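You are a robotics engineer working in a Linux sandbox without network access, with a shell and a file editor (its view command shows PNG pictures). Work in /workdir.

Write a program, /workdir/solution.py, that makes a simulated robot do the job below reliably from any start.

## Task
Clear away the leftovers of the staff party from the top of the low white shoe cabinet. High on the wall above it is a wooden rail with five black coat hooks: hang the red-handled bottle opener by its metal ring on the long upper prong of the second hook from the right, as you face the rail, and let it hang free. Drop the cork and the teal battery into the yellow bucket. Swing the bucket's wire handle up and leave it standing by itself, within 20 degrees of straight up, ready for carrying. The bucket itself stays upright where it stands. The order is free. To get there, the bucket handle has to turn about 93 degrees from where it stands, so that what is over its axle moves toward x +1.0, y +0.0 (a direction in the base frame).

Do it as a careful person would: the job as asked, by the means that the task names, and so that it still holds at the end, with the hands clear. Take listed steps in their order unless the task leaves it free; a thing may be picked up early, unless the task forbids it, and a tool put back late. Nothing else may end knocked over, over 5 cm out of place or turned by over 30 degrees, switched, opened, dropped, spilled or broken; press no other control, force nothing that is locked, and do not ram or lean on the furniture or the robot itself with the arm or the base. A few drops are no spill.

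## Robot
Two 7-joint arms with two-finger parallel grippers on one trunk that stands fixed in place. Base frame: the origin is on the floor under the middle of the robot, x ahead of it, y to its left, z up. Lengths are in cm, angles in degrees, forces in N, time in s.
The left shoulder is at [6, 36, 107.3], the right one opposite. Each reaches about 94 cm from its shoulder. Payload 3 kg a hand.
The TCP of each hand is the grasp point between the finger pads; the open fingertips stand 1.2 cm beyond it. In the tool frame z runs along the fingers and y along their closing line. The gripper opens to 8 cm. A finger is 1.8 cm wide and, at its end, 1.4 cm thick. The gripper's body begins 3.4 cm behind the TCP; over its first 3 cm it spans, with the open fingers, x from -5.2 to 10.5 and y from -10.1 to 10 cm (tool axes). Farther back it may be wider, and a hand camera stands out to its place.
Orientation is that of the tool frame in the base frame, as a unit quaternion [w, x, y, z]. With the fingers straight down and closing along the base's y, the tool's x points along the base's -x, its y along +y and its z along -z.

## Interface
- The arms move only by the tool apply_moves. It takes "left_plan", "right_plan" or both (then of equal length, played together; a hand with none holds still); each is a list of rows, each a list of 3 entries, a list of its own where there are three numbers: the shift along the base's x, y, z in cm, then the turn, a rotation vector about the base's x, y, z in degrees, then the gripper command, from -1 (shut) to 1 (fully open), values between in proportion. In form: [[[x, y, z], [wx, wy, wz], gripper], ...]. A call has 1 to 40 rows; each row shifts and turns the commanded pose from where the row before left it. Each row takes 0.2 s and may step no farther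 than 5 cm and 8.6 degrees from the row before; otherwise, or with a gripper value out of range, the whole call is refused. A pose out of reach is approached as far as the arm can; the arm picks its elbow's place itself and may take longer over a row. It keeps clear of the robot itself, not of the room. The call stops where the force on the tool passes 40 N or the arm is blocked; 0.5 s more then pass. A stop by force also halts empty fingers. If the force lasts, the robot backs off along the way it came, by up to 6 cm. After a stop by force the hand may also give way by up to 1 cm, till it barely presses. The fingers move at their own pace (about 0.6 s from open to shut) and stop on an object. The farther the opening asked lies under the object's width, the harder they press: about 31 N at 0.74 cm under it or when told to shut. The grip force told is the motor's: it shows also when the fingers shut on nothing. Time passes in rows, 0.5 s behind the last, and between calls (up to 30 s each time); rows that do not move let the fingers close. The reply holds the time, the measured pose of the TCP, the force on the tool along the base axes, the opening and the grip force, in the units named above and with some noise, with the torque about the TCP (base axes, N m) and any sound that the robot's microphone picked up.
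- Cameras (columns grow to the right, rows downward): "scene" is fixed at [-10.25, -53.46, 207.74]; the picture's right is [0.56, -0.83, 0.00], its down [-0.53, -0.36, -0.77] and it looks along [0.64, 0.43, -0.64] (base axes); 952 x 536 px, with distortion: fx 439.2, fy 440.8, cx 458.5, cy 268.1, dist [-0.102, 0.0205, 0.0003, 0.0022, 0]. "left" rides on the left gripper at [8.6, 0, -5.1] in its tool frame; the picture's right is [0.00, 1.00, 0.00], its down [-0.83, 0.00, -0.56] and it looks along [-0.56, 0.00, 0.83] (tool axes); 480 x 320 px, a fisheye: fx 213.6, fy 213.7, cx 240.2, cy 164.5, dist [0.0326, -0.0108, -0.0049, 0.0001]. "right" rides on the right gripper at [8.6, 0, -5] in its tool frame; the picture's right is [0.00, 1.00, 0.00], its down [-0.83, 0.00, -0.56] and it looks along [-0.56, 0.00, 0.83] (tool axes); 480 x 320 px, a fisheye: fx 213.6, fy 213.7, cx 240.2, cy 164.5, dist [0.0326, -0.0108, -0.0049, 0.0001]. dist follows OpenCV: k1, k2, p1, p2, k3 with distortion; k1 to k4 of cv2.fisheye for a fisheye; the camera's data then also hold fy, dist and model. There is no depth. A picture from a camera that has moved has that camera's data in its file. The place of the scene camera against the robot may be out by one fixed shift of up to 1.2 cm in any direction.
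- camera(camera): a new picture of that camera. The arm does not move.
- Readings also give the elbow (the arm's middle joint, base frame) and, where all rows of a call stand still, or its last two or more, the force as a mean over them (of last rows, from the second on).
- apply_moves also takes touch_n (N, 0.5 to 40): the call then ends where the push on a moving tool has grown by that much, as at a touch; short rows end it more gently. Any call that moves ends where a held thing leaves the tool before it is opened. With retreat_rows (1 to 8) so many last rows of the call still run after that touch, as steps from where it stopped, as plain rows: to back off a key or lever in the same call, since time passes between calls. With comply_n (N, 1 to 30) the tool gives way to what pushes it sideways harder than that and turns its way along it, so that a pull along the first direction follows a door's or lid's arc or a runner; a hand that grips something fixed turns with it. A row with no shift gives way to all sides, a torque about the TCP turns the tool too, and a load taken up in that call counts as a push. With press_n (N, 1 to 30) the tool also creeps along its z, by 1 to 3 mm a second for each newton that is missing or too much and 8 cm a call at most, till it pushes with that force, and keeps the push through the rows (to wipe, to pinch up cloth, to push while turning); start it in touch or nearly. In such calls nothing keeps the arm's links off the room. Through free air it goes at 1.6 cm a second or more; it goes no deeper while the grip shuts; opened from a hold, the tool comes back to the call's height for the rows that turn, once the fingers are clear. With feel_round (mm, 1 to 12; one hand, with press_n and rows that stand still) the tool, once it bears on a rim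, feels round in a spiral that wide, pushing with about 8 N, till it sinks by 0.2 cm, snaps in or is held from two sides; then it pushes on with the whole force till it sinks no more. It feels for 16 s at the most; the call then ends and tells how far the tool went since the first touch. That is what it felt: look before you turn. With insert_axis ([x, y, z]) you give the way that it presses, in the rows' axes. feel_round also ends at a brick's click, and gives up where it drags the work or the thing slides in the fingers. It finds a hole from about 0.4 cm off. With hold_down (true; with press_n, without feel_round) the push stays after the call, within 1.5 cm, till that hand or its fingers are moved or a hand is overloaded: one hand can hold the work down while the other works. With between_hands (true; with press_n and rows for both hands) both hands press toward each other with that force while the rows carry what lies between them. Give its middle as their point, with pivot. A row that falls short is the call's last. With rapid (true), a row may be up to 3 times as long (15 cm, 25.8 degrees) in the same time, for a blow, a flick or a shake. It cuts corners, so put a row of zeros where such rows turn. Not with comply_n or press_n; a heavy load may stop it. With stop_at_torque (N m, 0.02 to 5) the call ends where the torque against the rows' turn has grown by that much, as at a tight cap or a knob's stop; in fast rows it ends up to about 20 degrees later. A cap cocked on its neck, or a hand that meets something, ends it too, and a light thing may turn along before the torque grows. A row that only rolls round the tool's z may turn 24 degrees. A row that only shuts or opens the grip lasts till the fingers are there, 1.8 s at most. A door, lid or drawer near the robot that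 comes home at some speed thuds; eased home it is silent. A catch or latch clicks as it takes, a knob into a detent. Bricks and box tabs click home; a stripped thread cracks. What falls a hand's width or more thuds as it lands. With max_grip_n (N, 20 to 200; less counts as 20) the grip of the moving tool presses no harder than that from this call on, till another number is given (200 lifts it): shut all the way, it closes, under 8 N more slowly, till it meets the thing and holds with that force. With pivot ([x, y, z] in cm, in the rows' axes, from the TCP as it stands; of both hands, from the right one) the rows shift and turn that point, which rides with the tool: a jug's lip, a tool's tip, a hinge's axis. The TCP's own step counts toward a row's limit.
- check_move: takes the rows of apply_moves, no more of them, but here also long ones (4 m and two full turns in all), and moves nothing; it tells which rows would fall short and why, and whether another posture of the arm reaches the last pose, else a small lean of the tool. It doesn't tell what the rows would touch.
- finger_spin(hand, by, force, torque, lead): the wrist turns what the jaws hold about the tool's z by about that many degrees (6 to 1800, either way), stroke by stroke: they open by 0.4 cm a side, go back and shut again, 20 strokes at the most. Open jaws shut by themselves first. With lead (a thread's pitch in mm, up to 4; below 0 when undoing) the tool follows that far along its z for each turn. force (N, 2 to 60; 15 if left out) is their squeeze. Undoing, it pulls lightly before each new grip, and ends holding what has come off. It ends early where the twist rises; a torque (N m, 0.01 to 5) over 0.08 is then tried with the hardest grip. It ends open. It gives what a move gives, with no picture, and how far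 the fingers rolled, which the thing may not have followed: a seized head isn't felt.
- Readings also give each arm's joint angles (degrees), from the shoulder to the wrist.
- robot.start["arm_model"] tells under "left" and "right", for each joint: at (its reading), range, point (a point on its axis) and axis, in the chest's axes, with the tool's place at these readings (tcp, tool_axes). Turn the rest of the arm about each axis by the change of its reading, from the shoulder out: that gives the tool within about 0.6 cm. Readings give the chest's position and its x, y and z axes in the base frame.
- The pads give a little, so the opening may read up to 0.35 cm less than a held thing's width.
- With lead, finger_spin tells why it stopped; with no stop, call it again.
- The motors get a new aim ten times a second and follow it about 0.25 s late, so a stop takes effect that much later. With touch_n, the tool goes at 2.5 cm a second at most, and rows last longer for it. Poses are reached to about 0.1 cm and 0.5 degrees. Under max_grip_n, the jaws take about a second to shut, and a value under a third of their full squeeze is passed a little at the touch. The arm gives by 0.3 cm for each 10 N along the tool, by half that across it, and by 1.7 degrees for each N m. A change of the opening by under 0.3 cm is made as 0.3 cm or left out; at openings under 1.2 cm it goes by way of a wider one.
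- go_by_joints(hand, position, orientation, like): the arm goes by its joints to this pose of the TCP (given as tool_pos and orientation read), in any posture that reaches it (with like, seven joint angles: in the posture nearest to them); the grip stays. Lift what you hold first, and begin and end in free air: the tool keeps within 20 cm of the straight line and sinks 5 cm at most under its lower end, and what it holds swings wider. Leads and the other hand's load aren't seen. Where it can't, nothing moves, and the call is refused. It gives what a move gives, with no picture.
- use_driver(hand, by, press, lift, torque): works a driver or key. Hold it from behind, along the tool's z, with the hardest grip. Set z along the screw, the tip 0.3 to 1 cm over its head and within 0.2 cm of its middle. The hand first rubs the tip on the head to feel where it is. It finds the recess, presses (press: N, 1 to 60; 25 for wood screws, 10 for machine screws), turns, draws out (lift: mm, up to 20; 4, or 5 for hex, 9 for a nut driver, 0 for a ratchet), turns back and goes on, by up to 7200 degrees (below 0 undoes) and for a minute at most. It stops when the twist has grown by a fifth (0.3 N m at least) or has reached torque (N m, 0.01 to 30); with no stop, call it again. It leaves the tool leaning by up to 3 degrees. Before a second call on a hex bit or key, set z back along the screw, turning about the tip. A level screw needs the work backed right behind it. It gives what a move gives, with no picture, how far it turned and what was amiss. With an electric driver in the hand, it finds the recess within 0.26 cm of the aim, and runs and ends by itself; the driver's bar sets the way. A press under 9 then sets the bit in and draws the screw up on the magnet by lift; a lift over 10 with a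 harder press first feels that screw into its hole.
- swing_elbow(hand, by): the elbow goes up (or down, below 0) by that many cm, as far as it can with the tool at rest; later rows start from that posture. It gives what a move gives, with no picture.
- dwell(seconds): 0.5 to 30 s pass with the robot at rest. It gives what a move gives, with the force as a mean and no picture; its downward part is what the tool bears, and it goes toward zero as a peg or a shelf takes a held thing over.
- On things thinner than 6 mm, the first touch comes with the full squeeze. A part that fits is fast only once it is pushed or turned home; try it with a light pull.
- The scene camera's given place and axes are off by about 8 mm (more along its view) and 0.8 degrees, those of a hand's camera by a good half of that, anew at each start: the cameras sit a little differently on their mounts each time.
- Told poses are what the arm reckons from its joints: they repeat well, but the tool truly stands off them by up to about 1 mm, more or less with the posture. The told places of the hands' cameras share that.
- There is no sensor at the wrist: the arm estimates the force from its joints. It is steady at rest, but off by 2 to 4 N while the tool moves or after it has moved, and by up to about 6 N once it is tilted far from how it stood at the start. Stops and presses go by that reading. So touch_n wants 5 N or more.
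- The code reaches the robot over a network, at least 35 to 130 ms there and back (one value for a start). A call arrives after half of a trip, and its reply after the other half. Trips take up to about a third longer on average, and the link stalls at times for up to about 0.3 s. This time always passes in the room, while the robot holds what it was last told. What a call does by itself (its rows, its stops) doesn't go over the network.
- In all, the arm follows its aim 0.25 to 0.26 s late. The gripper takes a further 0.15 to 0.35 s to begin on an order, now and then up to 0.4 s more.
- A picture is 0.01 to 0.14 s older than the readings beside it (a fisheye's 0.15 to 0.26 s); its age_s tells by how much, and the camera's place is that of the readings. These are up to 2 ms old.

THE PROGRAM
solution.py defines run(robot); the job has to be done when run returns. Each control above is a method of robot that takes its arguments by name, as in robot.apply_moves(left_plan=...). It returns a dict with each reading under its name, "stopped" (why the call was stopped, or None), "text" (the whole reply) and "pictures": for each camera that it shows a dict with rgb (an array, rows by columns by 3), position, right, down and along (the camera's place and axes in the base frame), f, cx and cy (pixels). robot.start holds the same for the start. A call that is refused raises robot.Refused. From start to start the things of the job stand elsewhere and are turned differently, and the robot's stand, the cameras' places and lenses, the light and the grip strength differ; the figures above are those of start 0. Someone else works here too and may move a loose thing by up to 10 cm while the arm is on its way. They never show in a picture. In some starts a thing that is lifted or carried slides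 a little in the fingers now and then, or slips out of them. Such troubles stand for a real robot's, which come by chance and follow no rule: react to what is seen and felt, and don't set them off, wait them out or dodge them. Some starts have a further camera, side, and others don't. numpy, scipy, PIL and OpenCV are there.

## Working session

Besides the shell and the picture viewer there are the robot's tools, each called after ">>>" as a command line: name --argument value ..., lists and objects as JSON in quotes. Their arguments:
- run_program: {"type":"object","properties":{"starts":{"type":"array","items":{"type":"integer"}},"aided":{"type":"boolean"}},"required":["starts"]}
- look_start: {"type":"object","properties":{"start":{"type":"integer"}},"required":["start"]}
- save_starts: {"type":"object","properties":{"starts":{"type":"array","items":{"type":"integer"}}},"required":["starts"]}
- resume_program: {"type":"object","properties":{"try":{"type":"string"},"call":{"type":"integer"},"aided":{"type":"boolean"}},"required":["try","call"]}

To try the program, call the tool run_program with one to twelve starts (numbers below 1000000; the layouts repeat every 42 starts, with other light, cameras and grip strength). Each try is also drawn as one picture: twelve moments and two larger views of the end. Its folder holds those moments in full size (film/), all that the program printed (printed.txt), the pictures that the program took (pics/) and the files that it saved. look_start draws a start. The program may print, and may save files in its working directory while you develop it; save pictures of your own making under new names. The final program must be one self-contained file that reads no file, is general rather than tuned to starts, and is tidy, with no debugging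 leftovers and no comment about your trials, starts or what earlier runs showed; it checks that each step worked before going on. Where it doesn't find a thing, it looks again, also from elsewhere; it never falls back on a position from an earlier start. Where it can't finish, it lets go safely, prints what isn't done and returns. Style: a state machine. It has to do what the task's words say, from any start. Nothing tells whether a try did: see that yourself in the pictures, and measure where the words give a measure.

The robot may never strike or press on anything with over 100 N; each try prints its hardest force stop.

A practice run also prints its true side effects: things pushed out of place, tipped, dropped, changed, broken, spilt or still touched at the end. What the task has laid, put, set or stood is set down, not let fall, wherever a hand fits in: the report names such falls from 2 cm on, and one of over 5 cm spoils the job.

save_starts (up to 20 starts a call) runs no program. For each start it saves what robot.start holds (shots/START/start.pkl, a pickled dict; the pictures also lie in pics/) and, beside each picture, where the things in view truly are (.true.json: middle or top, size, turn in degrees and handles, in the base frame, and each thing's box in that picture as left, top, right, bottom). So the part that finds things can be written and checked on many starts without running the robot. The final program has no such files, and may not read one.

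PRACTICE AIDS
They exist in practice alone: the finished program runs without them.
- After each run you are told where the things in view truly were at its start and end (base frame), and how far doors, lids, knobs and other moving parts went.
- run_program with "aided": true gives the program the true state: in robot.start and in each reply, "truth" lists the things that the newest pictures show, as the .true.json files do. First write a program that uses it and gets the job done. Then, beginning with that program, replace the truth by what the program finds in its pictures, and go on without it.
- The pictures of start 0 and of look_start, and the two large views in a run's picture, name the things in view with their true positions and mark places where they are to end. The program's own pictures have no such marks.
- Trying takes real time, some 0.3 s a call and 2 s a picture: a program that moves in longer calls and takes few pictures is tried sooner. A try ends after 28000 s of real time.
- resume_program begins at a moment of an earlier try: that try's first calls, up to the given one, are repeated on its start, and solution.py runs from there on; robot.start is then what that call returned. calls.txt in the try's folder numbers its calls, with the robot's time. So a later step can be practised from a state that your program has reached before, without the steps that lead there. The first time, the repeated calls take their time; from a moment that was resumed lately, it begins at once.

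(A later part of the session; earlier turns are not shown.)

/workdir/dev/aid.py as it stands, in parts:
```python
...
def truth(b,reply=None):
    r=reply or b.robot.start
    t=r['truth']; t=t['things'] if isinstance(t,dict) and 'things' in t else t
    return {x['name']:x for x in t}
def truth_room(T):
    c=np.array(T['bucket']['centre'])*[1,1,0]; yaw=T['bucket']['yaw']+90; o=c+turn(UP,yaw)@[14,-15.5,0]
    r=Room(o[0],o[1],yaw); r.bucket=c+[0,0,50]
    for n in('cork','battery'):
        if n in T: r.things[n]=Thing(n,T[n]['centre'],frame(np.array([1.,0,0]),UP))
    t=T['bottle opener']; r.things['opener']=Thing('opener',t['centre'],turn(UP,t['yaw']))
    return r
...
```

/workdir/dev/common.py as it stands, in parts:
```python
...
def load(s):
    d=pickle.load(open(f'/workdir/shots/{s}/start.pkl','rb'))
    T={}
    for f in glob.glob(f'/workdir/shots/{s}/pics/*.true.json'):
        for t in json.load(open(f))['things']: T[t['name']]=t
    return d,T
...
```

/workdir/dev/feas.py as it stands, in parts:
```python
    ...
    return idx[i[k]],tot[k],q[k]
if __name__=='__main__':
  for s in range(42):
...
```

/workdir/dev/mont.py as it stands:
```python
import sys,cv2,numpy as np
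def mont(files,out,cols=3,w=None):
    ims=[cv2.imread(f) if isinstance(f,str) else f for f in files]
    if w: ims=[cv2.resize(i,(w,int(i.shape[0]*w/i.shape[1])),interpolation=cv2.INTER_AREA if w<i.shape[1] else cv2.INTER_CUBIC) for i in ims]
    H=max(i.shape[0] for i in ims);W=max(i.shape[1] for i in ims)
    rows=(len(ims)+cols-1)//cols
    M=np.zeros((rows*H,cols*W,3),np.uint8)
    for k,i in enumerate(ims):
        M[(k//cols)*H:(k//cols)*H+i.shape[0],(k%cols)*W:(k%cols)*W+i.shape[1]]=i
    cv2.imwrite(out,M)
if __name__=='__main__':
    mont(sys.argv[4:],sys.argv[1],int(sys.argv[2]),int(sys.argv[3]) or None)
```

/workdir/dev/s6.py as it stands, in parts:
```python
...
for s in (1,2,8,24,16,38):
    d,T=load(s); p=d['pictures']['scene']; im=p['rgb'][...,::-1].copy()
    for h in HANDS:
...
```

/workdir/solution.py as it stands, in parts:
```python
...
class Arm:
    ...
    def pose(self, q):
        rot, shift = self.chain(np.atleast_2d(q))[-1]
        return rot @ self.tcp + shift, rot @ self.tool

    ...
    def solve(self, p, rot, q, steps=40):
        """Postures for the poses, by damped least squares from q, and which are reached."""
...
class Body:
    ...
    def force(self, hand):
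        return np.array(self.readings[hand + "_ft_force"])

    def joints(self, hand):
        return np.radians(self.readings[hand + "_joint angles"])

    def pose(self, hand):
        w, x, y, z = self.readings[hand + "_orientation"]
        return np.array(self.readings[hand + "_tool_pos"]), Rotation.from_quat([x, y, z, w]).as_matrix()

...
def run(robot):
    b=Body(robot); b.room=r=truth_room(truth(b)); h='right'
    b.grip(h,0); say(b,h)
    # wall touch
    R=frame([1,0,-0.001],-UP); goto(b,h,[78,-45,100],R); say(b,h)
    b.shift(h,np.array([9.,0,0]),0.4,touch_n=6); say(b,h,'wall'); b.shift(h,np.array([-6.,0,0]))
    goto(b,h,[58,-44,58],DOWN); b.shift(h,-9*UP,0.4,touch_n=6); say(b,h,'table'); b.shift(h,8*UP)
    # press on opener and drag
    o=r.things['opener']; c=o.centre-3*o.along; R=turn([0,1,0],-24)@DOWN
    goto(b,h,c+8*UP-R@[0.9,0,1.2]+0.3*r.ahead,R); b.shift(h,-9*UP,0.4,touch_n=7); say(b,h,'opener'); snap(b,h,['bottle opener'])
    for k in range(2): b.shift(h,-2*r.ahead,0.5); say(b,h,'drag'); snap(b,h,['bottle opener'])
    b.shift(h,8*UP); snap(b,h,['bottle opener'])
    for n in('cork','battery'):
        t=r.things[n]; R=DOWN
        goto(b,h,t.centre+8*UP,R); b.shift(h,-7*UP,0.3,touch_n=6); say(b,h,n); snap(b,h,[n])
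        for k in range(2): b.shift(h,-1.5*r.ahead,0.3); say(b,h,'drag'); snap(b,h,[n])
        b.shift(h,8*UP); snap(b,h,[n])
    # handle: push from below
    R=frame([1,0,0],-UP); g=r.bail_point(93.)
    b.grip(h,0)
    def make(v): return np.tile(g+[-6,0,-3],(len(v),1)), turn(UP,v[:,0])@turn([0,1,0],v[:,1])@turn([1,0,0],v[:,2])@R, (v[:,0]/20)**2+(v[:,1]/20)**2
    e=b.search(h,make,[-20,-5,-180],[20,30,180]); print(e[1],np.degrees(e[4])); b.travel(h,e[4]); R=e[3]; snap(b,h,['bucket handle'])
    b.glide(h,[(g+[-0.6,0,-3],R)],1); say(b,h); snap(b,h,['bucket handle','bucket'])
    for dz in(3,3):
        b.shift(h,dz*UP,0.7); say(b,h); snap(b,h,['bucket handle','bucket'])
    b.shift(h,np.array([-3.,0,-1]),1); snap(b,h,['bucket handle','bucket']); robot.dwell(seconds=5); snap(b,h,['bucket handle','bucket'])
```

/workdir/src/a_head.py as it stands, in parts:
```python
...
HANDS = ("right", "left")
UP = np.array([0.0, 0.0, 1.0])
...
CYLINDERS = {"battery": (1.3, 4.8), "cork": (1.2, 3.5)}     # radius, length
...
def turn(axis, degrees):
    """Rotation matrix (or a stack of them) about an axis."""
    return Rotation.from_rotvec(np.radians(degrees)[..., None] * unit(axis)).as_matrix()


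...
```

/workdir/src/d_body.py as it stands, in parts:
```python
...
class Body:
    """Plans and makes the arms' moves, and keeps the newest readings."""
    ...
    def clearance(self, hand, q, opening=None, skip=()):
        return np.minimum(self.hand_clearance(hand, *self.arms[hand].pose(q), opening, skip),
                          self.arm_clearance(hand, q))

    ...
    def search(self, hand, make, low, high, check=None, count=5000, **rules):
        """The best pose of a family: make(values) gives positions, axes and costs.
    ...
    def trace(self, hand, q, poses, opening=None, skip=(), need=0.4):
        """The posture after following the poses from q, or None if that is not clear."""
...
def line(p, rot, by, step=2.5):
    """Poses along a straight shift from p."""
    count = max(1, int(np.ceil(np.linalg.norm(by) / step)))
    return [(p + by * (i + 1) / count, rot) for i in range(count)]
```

```bash
cd /workdir; cat > dev/fake.py <<'E'
import sys; sys.path.insert(0,'/workdir/dev')
from common import *
class Fake:
    class Refused(Exception): pass
    def __init__(s,n,ns):
        d,T=load(n); s.start=d; d['truth']=list(T.values()); s.ns=ns; s.arms={h:ns['Arm'](d,h) for h in('left','right')}
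        s.q={h:a.home.copy() for h,a in s.arms.items()}; s.w={'left':8.,'right':8.}; s.t=0; s.stop=None
    def reply(s):
        r={'stopped':s.stop,'clock':round(s.t,1),'truth':s.start['truth'],'pictures':s.start['pictures'],'text':''}; s.stop=None
        for h,a in s.arms.items():
            p,R=a.pose(s.q[h]); r[h+'_tool_pos']=p[0].tolist(); r[h+'_orientation']=np.roll(Rot.from_matrix(R[0]).as_quat(),1).tolist()
            r[h+'_joint angles']=np.degrees(s.q[h]).tolist(); r[h+'_width']=s.w[h]; r[h+'_ft_force']=[0,0,0]
        return r
    def go_by_joints(s,hand,position,orientation,like):
        s.t+=0.8+np.abs(np.radians(like)-s.q[hand]).max(); s.q[hand]=np.radians(like); return s.reply()
    def apply_moves(s,left_plan=None,right_plan=None,**k):
        for h,plan in(('left',left_plan),('right',right_plan)):
            if plan is None: continue
            a=s.arms[h]; p,R=a.pose(s.q[h]); p=p[0];R=R[0]
            for d,w,g in plan:
                assert np.linalg.norm(d)<=5 and np.linalg.norm(w)<=8.6 and abs(g)<=1
                p=p+d; R=Rot.from_rotvec(w,degrees=True).as_matrix()@R; q,ok=a.solve(p[None],R[None],s.q[h]); s.q[h]=q[0]; s.w[h]=(g+1)*4; s.t+=0.2
        s.t+=0.5; return s.reply()
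    def camera(s,camera): return s.reply()
    def dwell(s,seconds): return s.reply()
if __name__=='__main__':
    ns={}; exec(open('/workdir/solution.py').read(),ns); ns['run'](Fake(int(sys.argv[1]),ns))
E
sed -i 's/R=frame(\[1,0,-0.001\],-UP); goto(b,h,\[78,-45,100\],R)/R=frame([1,0,-0.2],-UP); goto(b,h,[78,-45,125],R)/' solution.py; time python3 dev/fake.py 11 | grep -v TRUTH | cut -c1-200
```

```text
 t 1.1 p [ 57.32 -35.97 130.65] loc [-26.68 -20.47 130.65] z [ 0. -0. -1.] F [0 0 0] w 0.0 q [ 0. -6.  0. 90. -0. 95.  0.] None
 t 5.6 p [ 78. -45. 125.] loc [ -6.  -29.5 125. ] z [ 0.98 -0.   -0.2 ] F [0 0 0] w 0.0 q [-32.  14.  21. 112. -25. -25.  15.] None
wall t 10.7 p [ 86.99 -45.   125.  ] loc [  2.99 -29.5  125.  ] z [ 0.98 -0.   -0.2 ] F [0 0 0] w 0.0 q [-25.  29.  19.  90. -21. -16.  10.] None
table t 24.4 p [ 58. -44.  49.] loc [-26.  -28.5  49. ] z [ 0. -0. -1.] F [0 0 0] w 0.0 q [-12.  75.   1. 100. -14.   5.   2.] None
opener t 35.7 p [ 74.2  -39.08  51.67] loc [ -9.8  -23.58  51.67] z [ 0.41  0.   -0.91] F [0 0 0] w 0.0 q [ -5.  87.   1.  75. -11.  -6.   6.] None
drag t 37.2 p [ 72.2  -39.08  51.67] loc [-11.8  -23.58  51.67] z [ 0.41  0.   -0.91] F [0 0 0] w 0.0 q [ -5.  85.   0.  81. -11.  -9.   6.] None
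drag t 38.7 p [ 70.2  -39.08  51.67] loc [-13.8  -23.58  51.67] z [ 0.41  0.   -0.91] F [0 0 0] w 0.0 q [ -4.  83.  -1.  86. -11. -13.   7.] None
cork t 46.7 p [ 66.  -42.3  52.7] loc [-18.  -26.8  52.7] z [ 0. -0. -1.] F [0 0 0] w 0.0 q [-11.  75.   4.  89. -14.  17.   3.] None
drag t 48.4 p [ 64.5 -42.3  52.7] loc [-19.5 -26.8  52.7] z [ 0.  0. -1.] F [0 0 0] w 0.0 q [-11.  73.   4.  92. -14.  15.   3.] None
drag t 50.1 p [ 63.  -42.3  52.7] loc [-21.  -26.8  52.7] z [-0.  0. -1.] F [0 0 0] w 0.0 q [-11.  72.   3.  96. -14.  12.   4.] None
battery t 57.6 p [ 64.6  -33.89  53.41] loc [-19.4  -18.39  53.41] z [ 0.  0. -1.] F [0 0 0] w 0.0 q [ -3.  72.   3.  94. -13.  14.  11.] None
drag t 59.3 p [ 63.1  -33.89  53.41] loc [-20.9  -18.39  53.41] z [ 0.  0. -1.] F [0 0 0] w 0.0 q [ -2.  71.   3.  98. -13.  12.  11.] None
drag t 61.0 p [ 61.6  -33.89  53.41] loc [-22.4  -18.39  53.41] z [ 0.  0. -1.] F [0 0 0] w 0.0 q [ -2.  70.   2. 101. -13.  10.  12.] None
[ -4.62  18.6  176.78] [  84.81   56.47  -30.24  118.09 -105.28   45.     -5.19]
 t 70.1 p [54.82 -0.01 70.74] loc [-29.18  15.49  70.74] z [ 0.94 -0.08 -0.32] F [0 0 0] w 0.0 q [  80.   60.  -32.  111. -108.   41.   -6.] None
 t 71.6 p [54.81 -0.02 73.73] loc [-29.19  15.48  73.73] z [ 0.94 -0.08 -0.32] F [0 0 0] w 0.0 q [  81.   55.  -34.  114. -109.   41.   -8.] None
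 t 73.1 p [54.81 -0.02 76.73] loc [-29.19  15.48  76.73] z [ 0.94 -0.08 -0.32] F [0 0 0] w 0.0 q [  82.   51.  -35.  117. -109.   40.  -10.] None
real	0m1.918s
user	0m2.167s
sys	0m0.247s
```

>>> run_program --starts '[11]' --aided true

```text
start 11: the program ran to its end; ended at 87 s after 58 calls; force stops 0; side effects: none; picture: runs/007_start11/film.png
truly, at the start (base frame, cm): bottle opener middle [74.6, -41.9, 51.2], turned -70.0 degrees; fourth coat hooks hook top [79.5, -29.0, 166.8], turned -90.0 degrees; battery middle [64.6, -33.9, 52.4], turned -78.0 degrees; bucket middle [70.0, 0.0, 63.2], turned -90.0 degrees; cork middle [66.0, -42.3, 51.7], turned -5.0 degrees; bucket handle middle [56.7, 0.0, 73.8], turned to 93.0 degrees (shut 93.0, open -93.0); key cabinet door middle [60.1, 54.8, 148.0], turned to 0.0 degrees (shut 0.0, open 105.0)
truly, at the end (base frame, cm): bottle opener middle [70.9, -41.9, 51.2], turned -66.0 degrees; fourth coat hooks hook top [79.5, -29.0, 166.8], turned -90.0 degrees; battery middle [64.6, -33.9, 52.4], turned -78.0 degrees; bucket middle [70.2, 0.0, 63.2], turned -90.0 degrees; cork middle [65.7, -42.3, 51.7], turned -5.0 degrees; bucket handle middle [56.9, 0.0, 73.8], turned to 93.0 degrees (shut 93.0, open -93.0); key cabinet door middle [60.1, 54.8, 148.0], turned to 0.0 degrees (shut 0.0, open 105.0)
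truly, parts that move: bucket handle turns from 93 (shut) to -93 (open) degrees: 93 at the start, 75 to 93 on the way, 93 at the end; key cabinet door turns from 0 (shut) to 105 (open) degrees: 0 at the start, 0 to 0 on the way, 0 at the end; shoe cabinet flap turns from 0 (shut) to 90 (open) degrees: -0 at the start, -0 to -0 on the way, -0 at the end
he tool changed by as much as was asked; the commanded pose now lies on the row's line, as far along as the tool got
   TRUTH battery {'centre': [64.6, -33.9, 52.4], 'size': [2.6, 2.6, 4.8], 'yaw': -78.0, 'tilt': 0, 'foot_top_z': [50.0, 54.8]}
drag t 58.3 p [ 63.07 -33.88  56.08] loc [-20.93 -18.38  56.08] z [ 0.  0. -1.] F [ 1.6  0.8 -1.3] w 0.0 q [  6.  66.  -2. 102.  10.  12.  -5.] None
   TRUTH battery {'centre': [64.6, -33.9, 52.4], 'size': [2.6, 2.6, 4.8], 'yaw': -78.0, 'tilt': 0, 'foot_top_z': [50.0, 54.8]}
drag t 60.5 p [ 61.59 -33.84  56.  ] loc [-22.41 -18.34  56.  ] z [ 0.  0. -1.] F [ 0.6  0.8 -1.5] w 0.0 q [  6.  65.  -2. 105.  10.  10.  -5.] None
   TRUTH battery {'centre': [64.6, -33.9, 52.4], 'size': [2.6, 2.6, 4.8], 'yaw': -78.0, 'tilt': 0, 'foot_top_z': [50.0, 54.8]}
   TRUTH battery {'centre': [64.6, -33.9, 52.4], 'size': [2.6, 2.6, 4.8], 'yaw': -78.0, 'tilt': 0, 'foot_top_z': [50.0, 54.8]}
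[ -2.22  18.99 180.  ] [  58.65   48.93   -5.42  120.68 -119.3    62.05   -7.54]
   TRUTH bucket handle {'centre': [56.7, 0.0, 73.8], 'now': 93.0}
 t 76.2 p [54.87 -0.03 70.71] loc [-29.13  15.47  70.71] z [ 0.94 -0.04 -0.33] F [-2.6  1.1 -0.2] w 0.0 q [  55.   52.   -7.  114. -123.   58.  -10.] None
   TRUTH bucket handle {'centre': [56.8, 0.0, 73.8], 'now': 93.0}
   TRUTH bucket {'centre': [70.1, 0.0, 63.2], 'size': [28.0, 27.6, 26.5], 'yaw': -90.0, 'tilt': 0, 'foot_top_z': [50.0, 76.5]}
 t 78.0 p [54.91 -0.03 73.68] loc [-29.09  15.47  73.68] z [ 0.94 -0.04 -0.33] F [-2.6  0.7 -2.5] w 0.0 q [  55.   47.   -8.  117. -122.   57.  -11.] None
   TRUTH bucket handle {'centre': [56.8, 0.0, 75.4], 'now': 86.2}
   TRUTH bucket {'centre': [70.1, 0.0, 63.2], 'size': [28.0, 27.6, 26.5], 'yaw': -90.0, 'tilt': 0, 'foot_top_z': [50.0, 76.5]}
 t 79.8 p [54.89 -0.11 76.62] loc [-29.11  15.39  76.62] z [ 0.94 -0.04 -0.33] F [-1.7  0.  -0.9] w 0.0 q [  55.   42.   -8.  120. -122.   56.  -13.] None
   TRUTH bucket handle {'centre': [57.4, 0.0, 77.9], 'now': 75.0}
   TRUTH bucket {'centre': [70.2, 0.0, 63.2], 'size': [28.0, 27.6, 26.5], 'yaw': -90.0, 'tilt': 0, 'foot_top_z': [50.0, 76.5]}
   TRUTH bucket handle {'centre': [56.9, 0.0, 73.8], 'now': 93.0}
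   TRUTH bucket {'centre': [70.2, 0.0, 63.2], 'size': [28.0, 27.6, 26.5], 'yaw': -90.0, 'tilt': 0, 'foot_top_z': [50.0, 76.5]}
   TRUTH bucket handle {'centre': [56.9, 0.0, 73.8], 'now': 93.0}
   TRUTH bucket {'centre': [70.2, 0.0, 63.2], 'size': [28.0, 27.6, 26.5], 'yaw': -90.0, 'tilt': 0, 'foot_top_z': [50.0, 76.5]}
```

```bash
cd /workdir; d=$(ls -d runs/* | tail -1); head -24 $d/printed.txt | cut -c1-210;  python3 dev/mont.py /tmp/m.png 4 0 $(ls $d/pics/*right.png | tail -n +2 | awk 'NR==1||NR==3||NR==5||NR==7||NR==9||NR==11||NR==13||NR==14||NR==15||NR==16||NR==18')
```

```text
 t 2.2 p [ 57.3  -35.96 130.63] loc [-26.7  -20.46 130.63] z [ 0.  0. -1.] F [0.  0.1 0. ] w 0.0 q [ 0. -6.  0. 90.  0. 95.  0.] None
 t 8.6 p [ 78.02 -45.1  124.98] loc [ -5.98 -29.6  124.98] z [ 0.98  0.   -0.2 ] F [-2.6  0.5 -0.6] w 0.0 q [-67.  31.  79. 110.  35. -26. -61.] None
wall t 12.6 p [ 83.62 -44.99 125.  ] loc [ -0.38 -29.49 125.  ] z [ 0.98  0.   -0.2 ] F [-3.6 -0.1 -0.7] w 0.0 q [-49.  33.  62.  96.  38. -21. -63.] stopped in row 16 (right hand): the force on the tool change
table t 26.1 p [ 57.97 -44.    51.25] loc [-26.03 -28.5   51.25] z [ 0.  0. -1.] F [-0.7  0.7  1.6] w 0.0 q [ -6.  71.  -1. 104.  11.   4. -17.] stopped in row 19 (right hand): the force on the tool changed by 
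opener t 33.8 p [ 74.31 -39.07  53.6 ] loc [ -9.69 -23.57  53.6 ] z [ 0.41 -0.   -0.91] F [-0.4  0.9  0.2] w 0.0 q [ -3.  83.   2.  79.  10.  -6. -14.] stopped in row 21 (right hand): the force on the tool chan
   TRUTH bottle opener {'centre': [74.6, -41.9, 51.2], 'size': [14.0, 4.1, 2.3], 'yaw': -70.0, 'tilt': 0, 'foot_top_z': [50.0, 52.3]}
drag t 35.8 p [ 72.24 -39.1   53.65] loc [-11.76 -23.6   53.65] z [ 0.41 -0.   -0.91] F [-0.1 -0.1  2.8] w 0.0 q [ -4.  81.   3.  85.  10. -10. -15.] None
   TRUTH bottle opener {'centre': [72.8, -41.9, 51.2], 'size': [14.0, 4.1, 2.3], 'yaw': -67.0, 'tilt': 0, 'foot_top_z': [50.0, 52.3]}
drag t 37.5 p [ 70.25 -39.07  53.66] loc [-13.75 -23.57  53.66] z [ 0.41 -0.   -0.91] F [ 0.7 -0.7  2.5] w 0.0 q [ -5.  79.   4.  90.  10. -13. -15.] None
   TRUTH bottle opener {'centre': [70.9, -41.9, 51.1], 'size': [14.0, 4.1, 2.3], 'yaw': -66.0, 'tilt': 1, 'foot_top_z': [50.0, 52.3]}
   TRUTH bottle opener {'centre': [70.9, -41.9, 51.2], 'size': [14.0, 4.1, 2.3], 'yaw': -66.0, 'tilt': 0, 'foot_top_z': [50.0, 52.3]}
cork t 45.4 p [ 66.05 -42.3   54.74] loc [-17.95 -26.8   54.74] z [ 0. -0. -1.] F [-0.4 -0.3 -0.7] w 0.0 q [ -2.  71.  -3.  92.   9.  17. -12.] stopped in row 20 (right hand): the force on the tool changed by a
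   TRUTH cork {'centre': [66.0, -42.3, 51.7], 'size': [2.4, 2.4, 3.5], 'yaw': -5.0, 'tilt': 0, 'foot_top_z': [50.0, 53.5]}
drag t 47.4 p [ 64.41 -42.33  54.75] loc [-19.59 -26.83  54.75] z [ 0. -0. -1.] F [ 0.8 -0.1 -1.2] w 0.0 q [ -3.  70.  -2.  96.   9.  14. -13.] None
   TRUTH cork {'centre': [65.7, -42.3, 51.7], 'size': [2.4, 2.4, 3.5], 'yaw': -5.0, 'tilt': 0, 'foot_top_z': [50.0, 53.5]}
drag t 49.4 p [ 63.04 -42.28  54.7 ] loc [-20.96 -26.78  54.7 ] z [ 0. -0. -1.] F [-1.3 -0.6  0.2] w 0.0 q [ -3.  69.  -2.  99.   9.  12. -13.] None
   TRUTH cork {'centre': [65.7, -42.3, 51.7], 'size': [2.4, 2.4, 3.5], 'yaw': -5.0, 'tilt': 0, 'foot_top_z': [50.0, 53.5]}
   TRUTH cork {'centre': [65.7, -42.3, 51.7], 'size': [2.4, 2.4, 3.5], 'yaw': -5.0, 'tilt': 0, 'foot_top_z': [50.0, 53.5]}
battery t 56.3 p [ 64.63 -33.92  56.04] loc [-19.37 -18.42  56.04] z [ 0.  0. -1.] F [-0.4  2.2 -1.5] w 0.0 q [ 6. 67. -3. 98. 10. 15. -5.] stopped in row 17 (right hand): the force on the tool changed by as mu
   TRUTH battery {'centre': [64.6, -33.9, 52.4], 'size': [2.6, 2.6, 4.8], 'yaw': -78.0, 'tilt': 0, 'foot_top_z': [50.0, 54.8]}
drag t 58.3 p [ 63.07 -33.88  56.08] loc [-20.93 -18.38  56.08] z [ 0.  0. -1.] F [ 1.6  0.8 -1.3] w 0.0 q [  6.  66.  -2. 102.  10.  12.  -5.] None
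   TRUTH battery {'centre': [64.6, -33.9, 52.4], 'size': [2.6, 2.6, 4.8], 'yaw': -78.0, 'tilt': 0, 'foot_top_z': [50.0, 54.8]}
drag t 60.5 p [ 61.59 -33.84  56.  ] loc [-22.41 -18.34  56.  ] z [ 0.  0. -1.] F [ 0.6  0.8 -1.5] w 0.0 q [  6.  65.  -2. 105.  10.  10.  -5.] None
   TRUTH battery {'centre': [64.6, -33.9, 52.4], 'size': [2.6, 2.6, 4.8], 'yaw': -78.0, 'tilt': 0, 'foot_top_z': [50.0, 54.8]}
```

View /tmp/m.png

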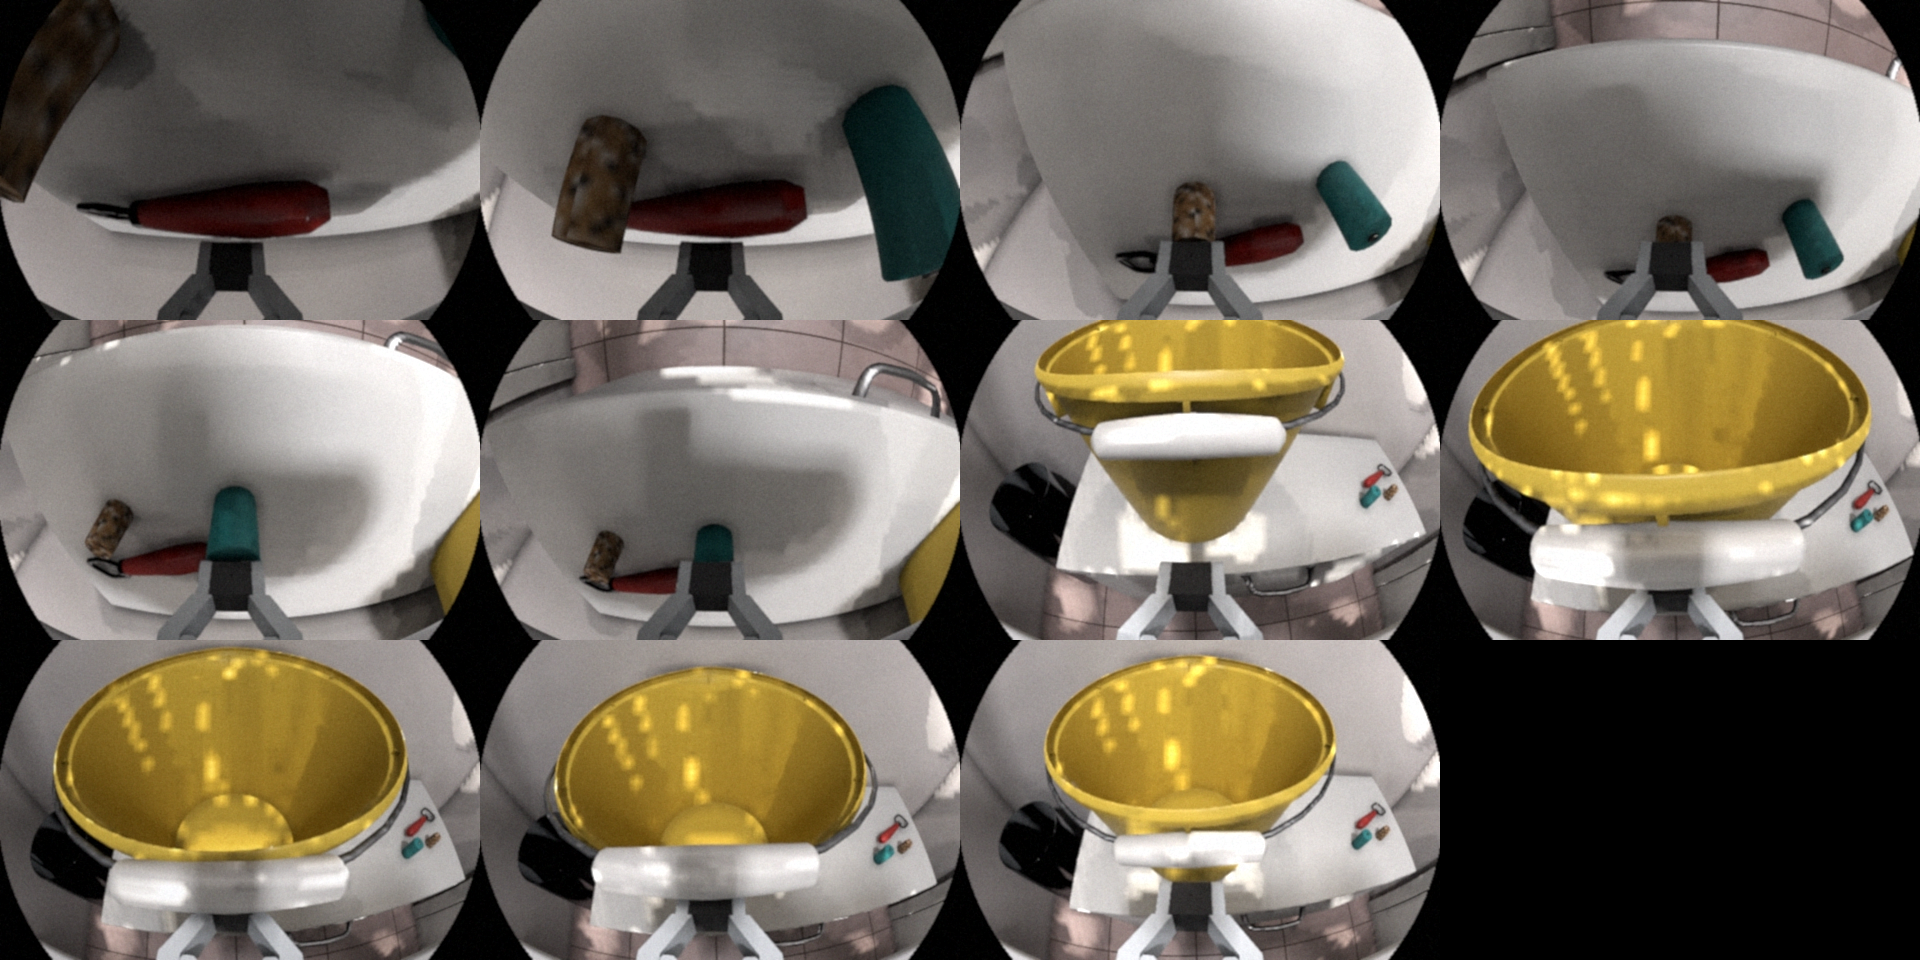

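```bash
cd /workdir; cat > src/f_plans.py <<'E'
# ---------------------------------------------------------------- grasps

DOWN = np.diag([-1.0, 1.0, -1.0])       # fingers down, closing along y, camera toward -x
GRASP_OPENING = 4.4


def tool_axes(yaw, lean, pitch):
    """Fingers down, camera toward yaw; pitch tips them that way, lean tilts their closing line."""
    return turn(UP, yaw + 180) @ turn([1, 0, 0], lean) @ turn([0, 1, 0], pitch) @ DOWN


def bearing(v):
    return np.degrees(np.arctan2(v[1], v[0]))


def cylinder_grasps(thing):
    """Family of grasps on the cork or the battery, standing or lying, with its value ranges."""
    radius, length = CYLINDERS[thing.name]
    standing = abs(thing.along[2]) > 0.7

    def make(values):
        yaw, lean, pitch, depth, short = values.T
        cost = (lean / 14) ** 2 + (pitch / 50) ** 2 + (short / 0.6) ** 2
        if standing:
            point = thing.centre + (length / 2 - depth)[:, None] * UP
            cost += np.maximum(0, 1.5 + radius * np.abs(np.radians(lean)) - depth) ** 2 * 1.5
        else:
            yaw = bearing(thing.along) + 180 * (yaw > 0)
            point = thing.centre + (depth - 1.2)[:, None] * thing.along
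            cost += (depth - 1.2) ** 2
        rot = tool_axes(yaw, lean, pitch)
        return point - short[:, None] * rot[:, :, 2], rot, cost

    return make, (-180, -22, -65, 0.4, 0), (180, 22, 65, 2.0, 0.8)


def opener_grasps(thing, ranges, weight):
    """Family of grasps on the opener's handle: flip, lean, pitch, place along it, height."""

    def make(values):
        flip, lean, pitch, along, lift = values.T
        rot = tool_axes(bearing(thing.along) + 180 * (flip > 0), lean, pitch)
        point = thing.centre + along[:, None] * thing.along + lift[:, None] * UP
        return point, rot, (lean / 10) ** 2 + (lift / 0.7) ** 2 + weight(pitch, along)

    return (make, *np.array(ranges).T)


def any_opener_grasp(thing):
    return opener_grasps(thing, [(-1, 1), (-15, 15), (-45, 45), (-4.5, 0.5), (0.2, 0.85)],
                         lambda pitch, along: (pitch / 35) ** 2 + ((along + 2) / 2.5) ** 2)


def hanging_grasp(thing):
    """The ring stands out ahead of the fingers, before the hand's camera."""
    return opener_grasps(thing, [(-1, -1), (-3, 3), (30, 38), (-4.6, -4.2), (0.55, 0.8)],
                         lambda pitch, along: ((pitch - 34) / 5) ** 2)


E
cat > dev/feas.py <<'E'
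import sys,time; sys.path.insert(0,'dev')
from fake import *
exec(''.join(open(f'src/{n}.py').read() for n in('a_head','b_arm','c_room','d_body','f_plans'))+open('dev/aid.py').read())
np.set_printoptions(precision=1)
for s in map(int,sys.argv[1:]):
    b=Body(Fake(s,globals())); b.room=r=truth_room(truth(b)); out=''; t0=time.time()
    for n in list(r.things):
        t=r.things[n]
        fams=[(n,cylinder_grasps(t))] if n!='opener' else [('hang',hanging_grasp(t)),('any',any_opener_grasp(t))]
        for tag,f in fams:
            res=[]
            for h in HANDS:
                chk=lambda p,R,q:b.trace(h,q,line(p,R,-7*R[:,2]),GRASP_OPENING,(n,)) is not None
                e=b.search(h,*f,check=chk,opening=GRASP_OPENING,skip=(n,))
                if e: res.append((e[0],h,e[1],np.degrees(e[4]).round(),b.clearance(h,e[4][None],GRASP_OPENING,(n,))[0]))
            res.sort(key=lambda v:v[0])
            out+=f' {tag}:'+('%.1f%s'%(res[0][0],res[0][1][0]) if res else 'NONE')
            if res and res[0][0]>7: out+=f' {res[0][2]} {res[0][3]} c{res[0][4]:.1f}'
            if res: break
        del r.things[n]
    print(s,out,'%.0fs'%(time.time()-t0),flush=True)
E
export OMP_NUM_THREADS=1 OPENBLAS_NUM_THREADS=1; (python3 dev/feas.py $(seq 0 20) > /tmp/f1 &  python3 dev/feas.py $(seq 21 41) > /tmp/f2; wait); cat /tmp/f1 /tmp/f2
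```

```text
0  cork:1.1r battery:0.3r hang:NONE any:3.0r 3s
1  cork:1.2r battery:0.4r hang:NONE any:4.1r 2s
2  cork:1.2r battery:2.2l hang:NONE any:3.0l 3s
3  cork:1.1r battery:0.2r hang:3.7r 2s
4  cork:1.1r battery:NONE hang:NONE any:NONE 2s
5  cork:1.2r battery:0.5r hang:NONE any:NONE 1s
6  cork:1.2l battery:0.4l hang:NONE any:6.2l 2s
7  cork:1.2r battery:0.3r hang:NONE any:NONE 2s
8  cork:1.1l battery:0.2l hang:NONE any:3.3l 2s
9  cork:2.9r battery:0.2r hang:NONE any:3.8r 2s
10  cork:1.5r battery:0.3r hang:3.5r 2s
11  cork:1.2r battery:0.2r hang:3.6r 2s
12  cork:3.1r battery:0.3r hang:NONE any:NONE 2s
13  cork:1.2l battery:0.3l hang:3.8l 2s
14  cork:1.2r battery:0.3l hang:4.1r 2s
15  cork:1.1r battery:3.7r hang:3.6r 2s
16  cork:1.2r battery:0.3r hang:NONE any:NONE 2s
17  cork:1.1r battery:0.3r hang:NONE any:3.1r 2s
18  battery:0.2r hang:NONE any:4.1r 1s
19  cork:1.2r battery:0.2r hang:NONE any:3.0r 2s
20  battery:0.2r hang:NONE any:NONE 1s
21  cork:2.4r battery:0.2r hang:4.0r 2s
22  cork:1.2l battery:0.8l hang:4.0l 2s
23  cork:1.2l battery:0.3l hang:3.8l 2s
24  cork:2.2r battery:0.2r hang:NONE any:8.1r [ 0.4 -8.8 -6.6 -3.3  0.8] [  4.  97.   3.  43.   4.  30. -84.] c0.6 1s
25  cork:1.6r battery:0.3r hang:NONE any:NONE 2s
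26  cork:1.3r battery:0.3r hang:NONE any:3.0r 2s
27  cork:1.9l battery:4.3l hang:NONE any:3.1l 2s
28  cork:1.2r battery:2.2l hang:NONE any:4.0r 3s
29  cork:1.2r battery:6.2r hang:NONE any:3.0r 2s
30  cork:6.0r battery:0.3r hang:NONE any:3.0r 2s
31  cork:4.0r battery:0.6r hang:NONE any:3.3r 2s
32  cork:1.4r battery:5.3r hang:NONE any:3.0r 2s
33  cork:1.2r battery:0.2r hang:4.5r 3s
34  cork:1.2l battery:0.3l hang:NONE any:3.0l 2s
35  cork:1.4r battery:0.3r hang:4.3r 2s
36  cork:1.2l battery:NONE hang:NONE any:4.7r 2s
37  cork:1.2r battery:0.2r hang:NONE any:NONE 1s
38  cork:1.1r battery:3.0r hang:4.4r 2s
39  cork:1.2r battery:0.4r hang:NONE any:3.0r 4s
40  cork:NONE battery:0.8l hang:4.4l 1s
41  cork:1.2r battery:0.2r hang:NONE any:3.8r 4s
```

```bash
cd /workdir; cat > dev/s7.py <<'E'
import sys; sys.path.insert(0,'dev')
from common import *
from mont import mont
ims=[]
for s,h in ((0,'right'),(1,'left'),(3,'right'),(6,'left'),(11,'right'),(11,'left'),(16,'left'),(22,'right'),(27,'left'),(35,'right'),(40,'left'),(42,'right')):
    d,T=load(s); im=d['pictures'][h]['rgb'][...,::-1]
    ims.append(cv2.resize(np.clip(np.hstack([im[205:305,100:190],im[205:305,290:380]])*1.5,0,255).astype(np.uint8),None,fx=3.4,fy=3.4,interpolation=cv2.INTER_CUBIC))
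mont(ims,'/tmp/m.png',3)
ims=[]
for s in range(42):
    d,T=load(s); ims.append(d['pictures']['left' if T['bucket']['yaw']==-45 else 'right']['rgb'][:200,90:400,::-1])
mont(ims,'/tmp/m2.png',6)
print({(p['f'],p['cx'],p['cy'],tuple(p['dist'])) for s in range(46) for c,p in load(s)[0]['pictures'].items() if c in('left','right')})
E
python3 dev/s7.py
```

```text
{(213.6, 240.2, 164.5, (np.float64(0.0326), np.float64(-0.0108), np.float64(-0.0049), np.float64(0.0001)))}
```

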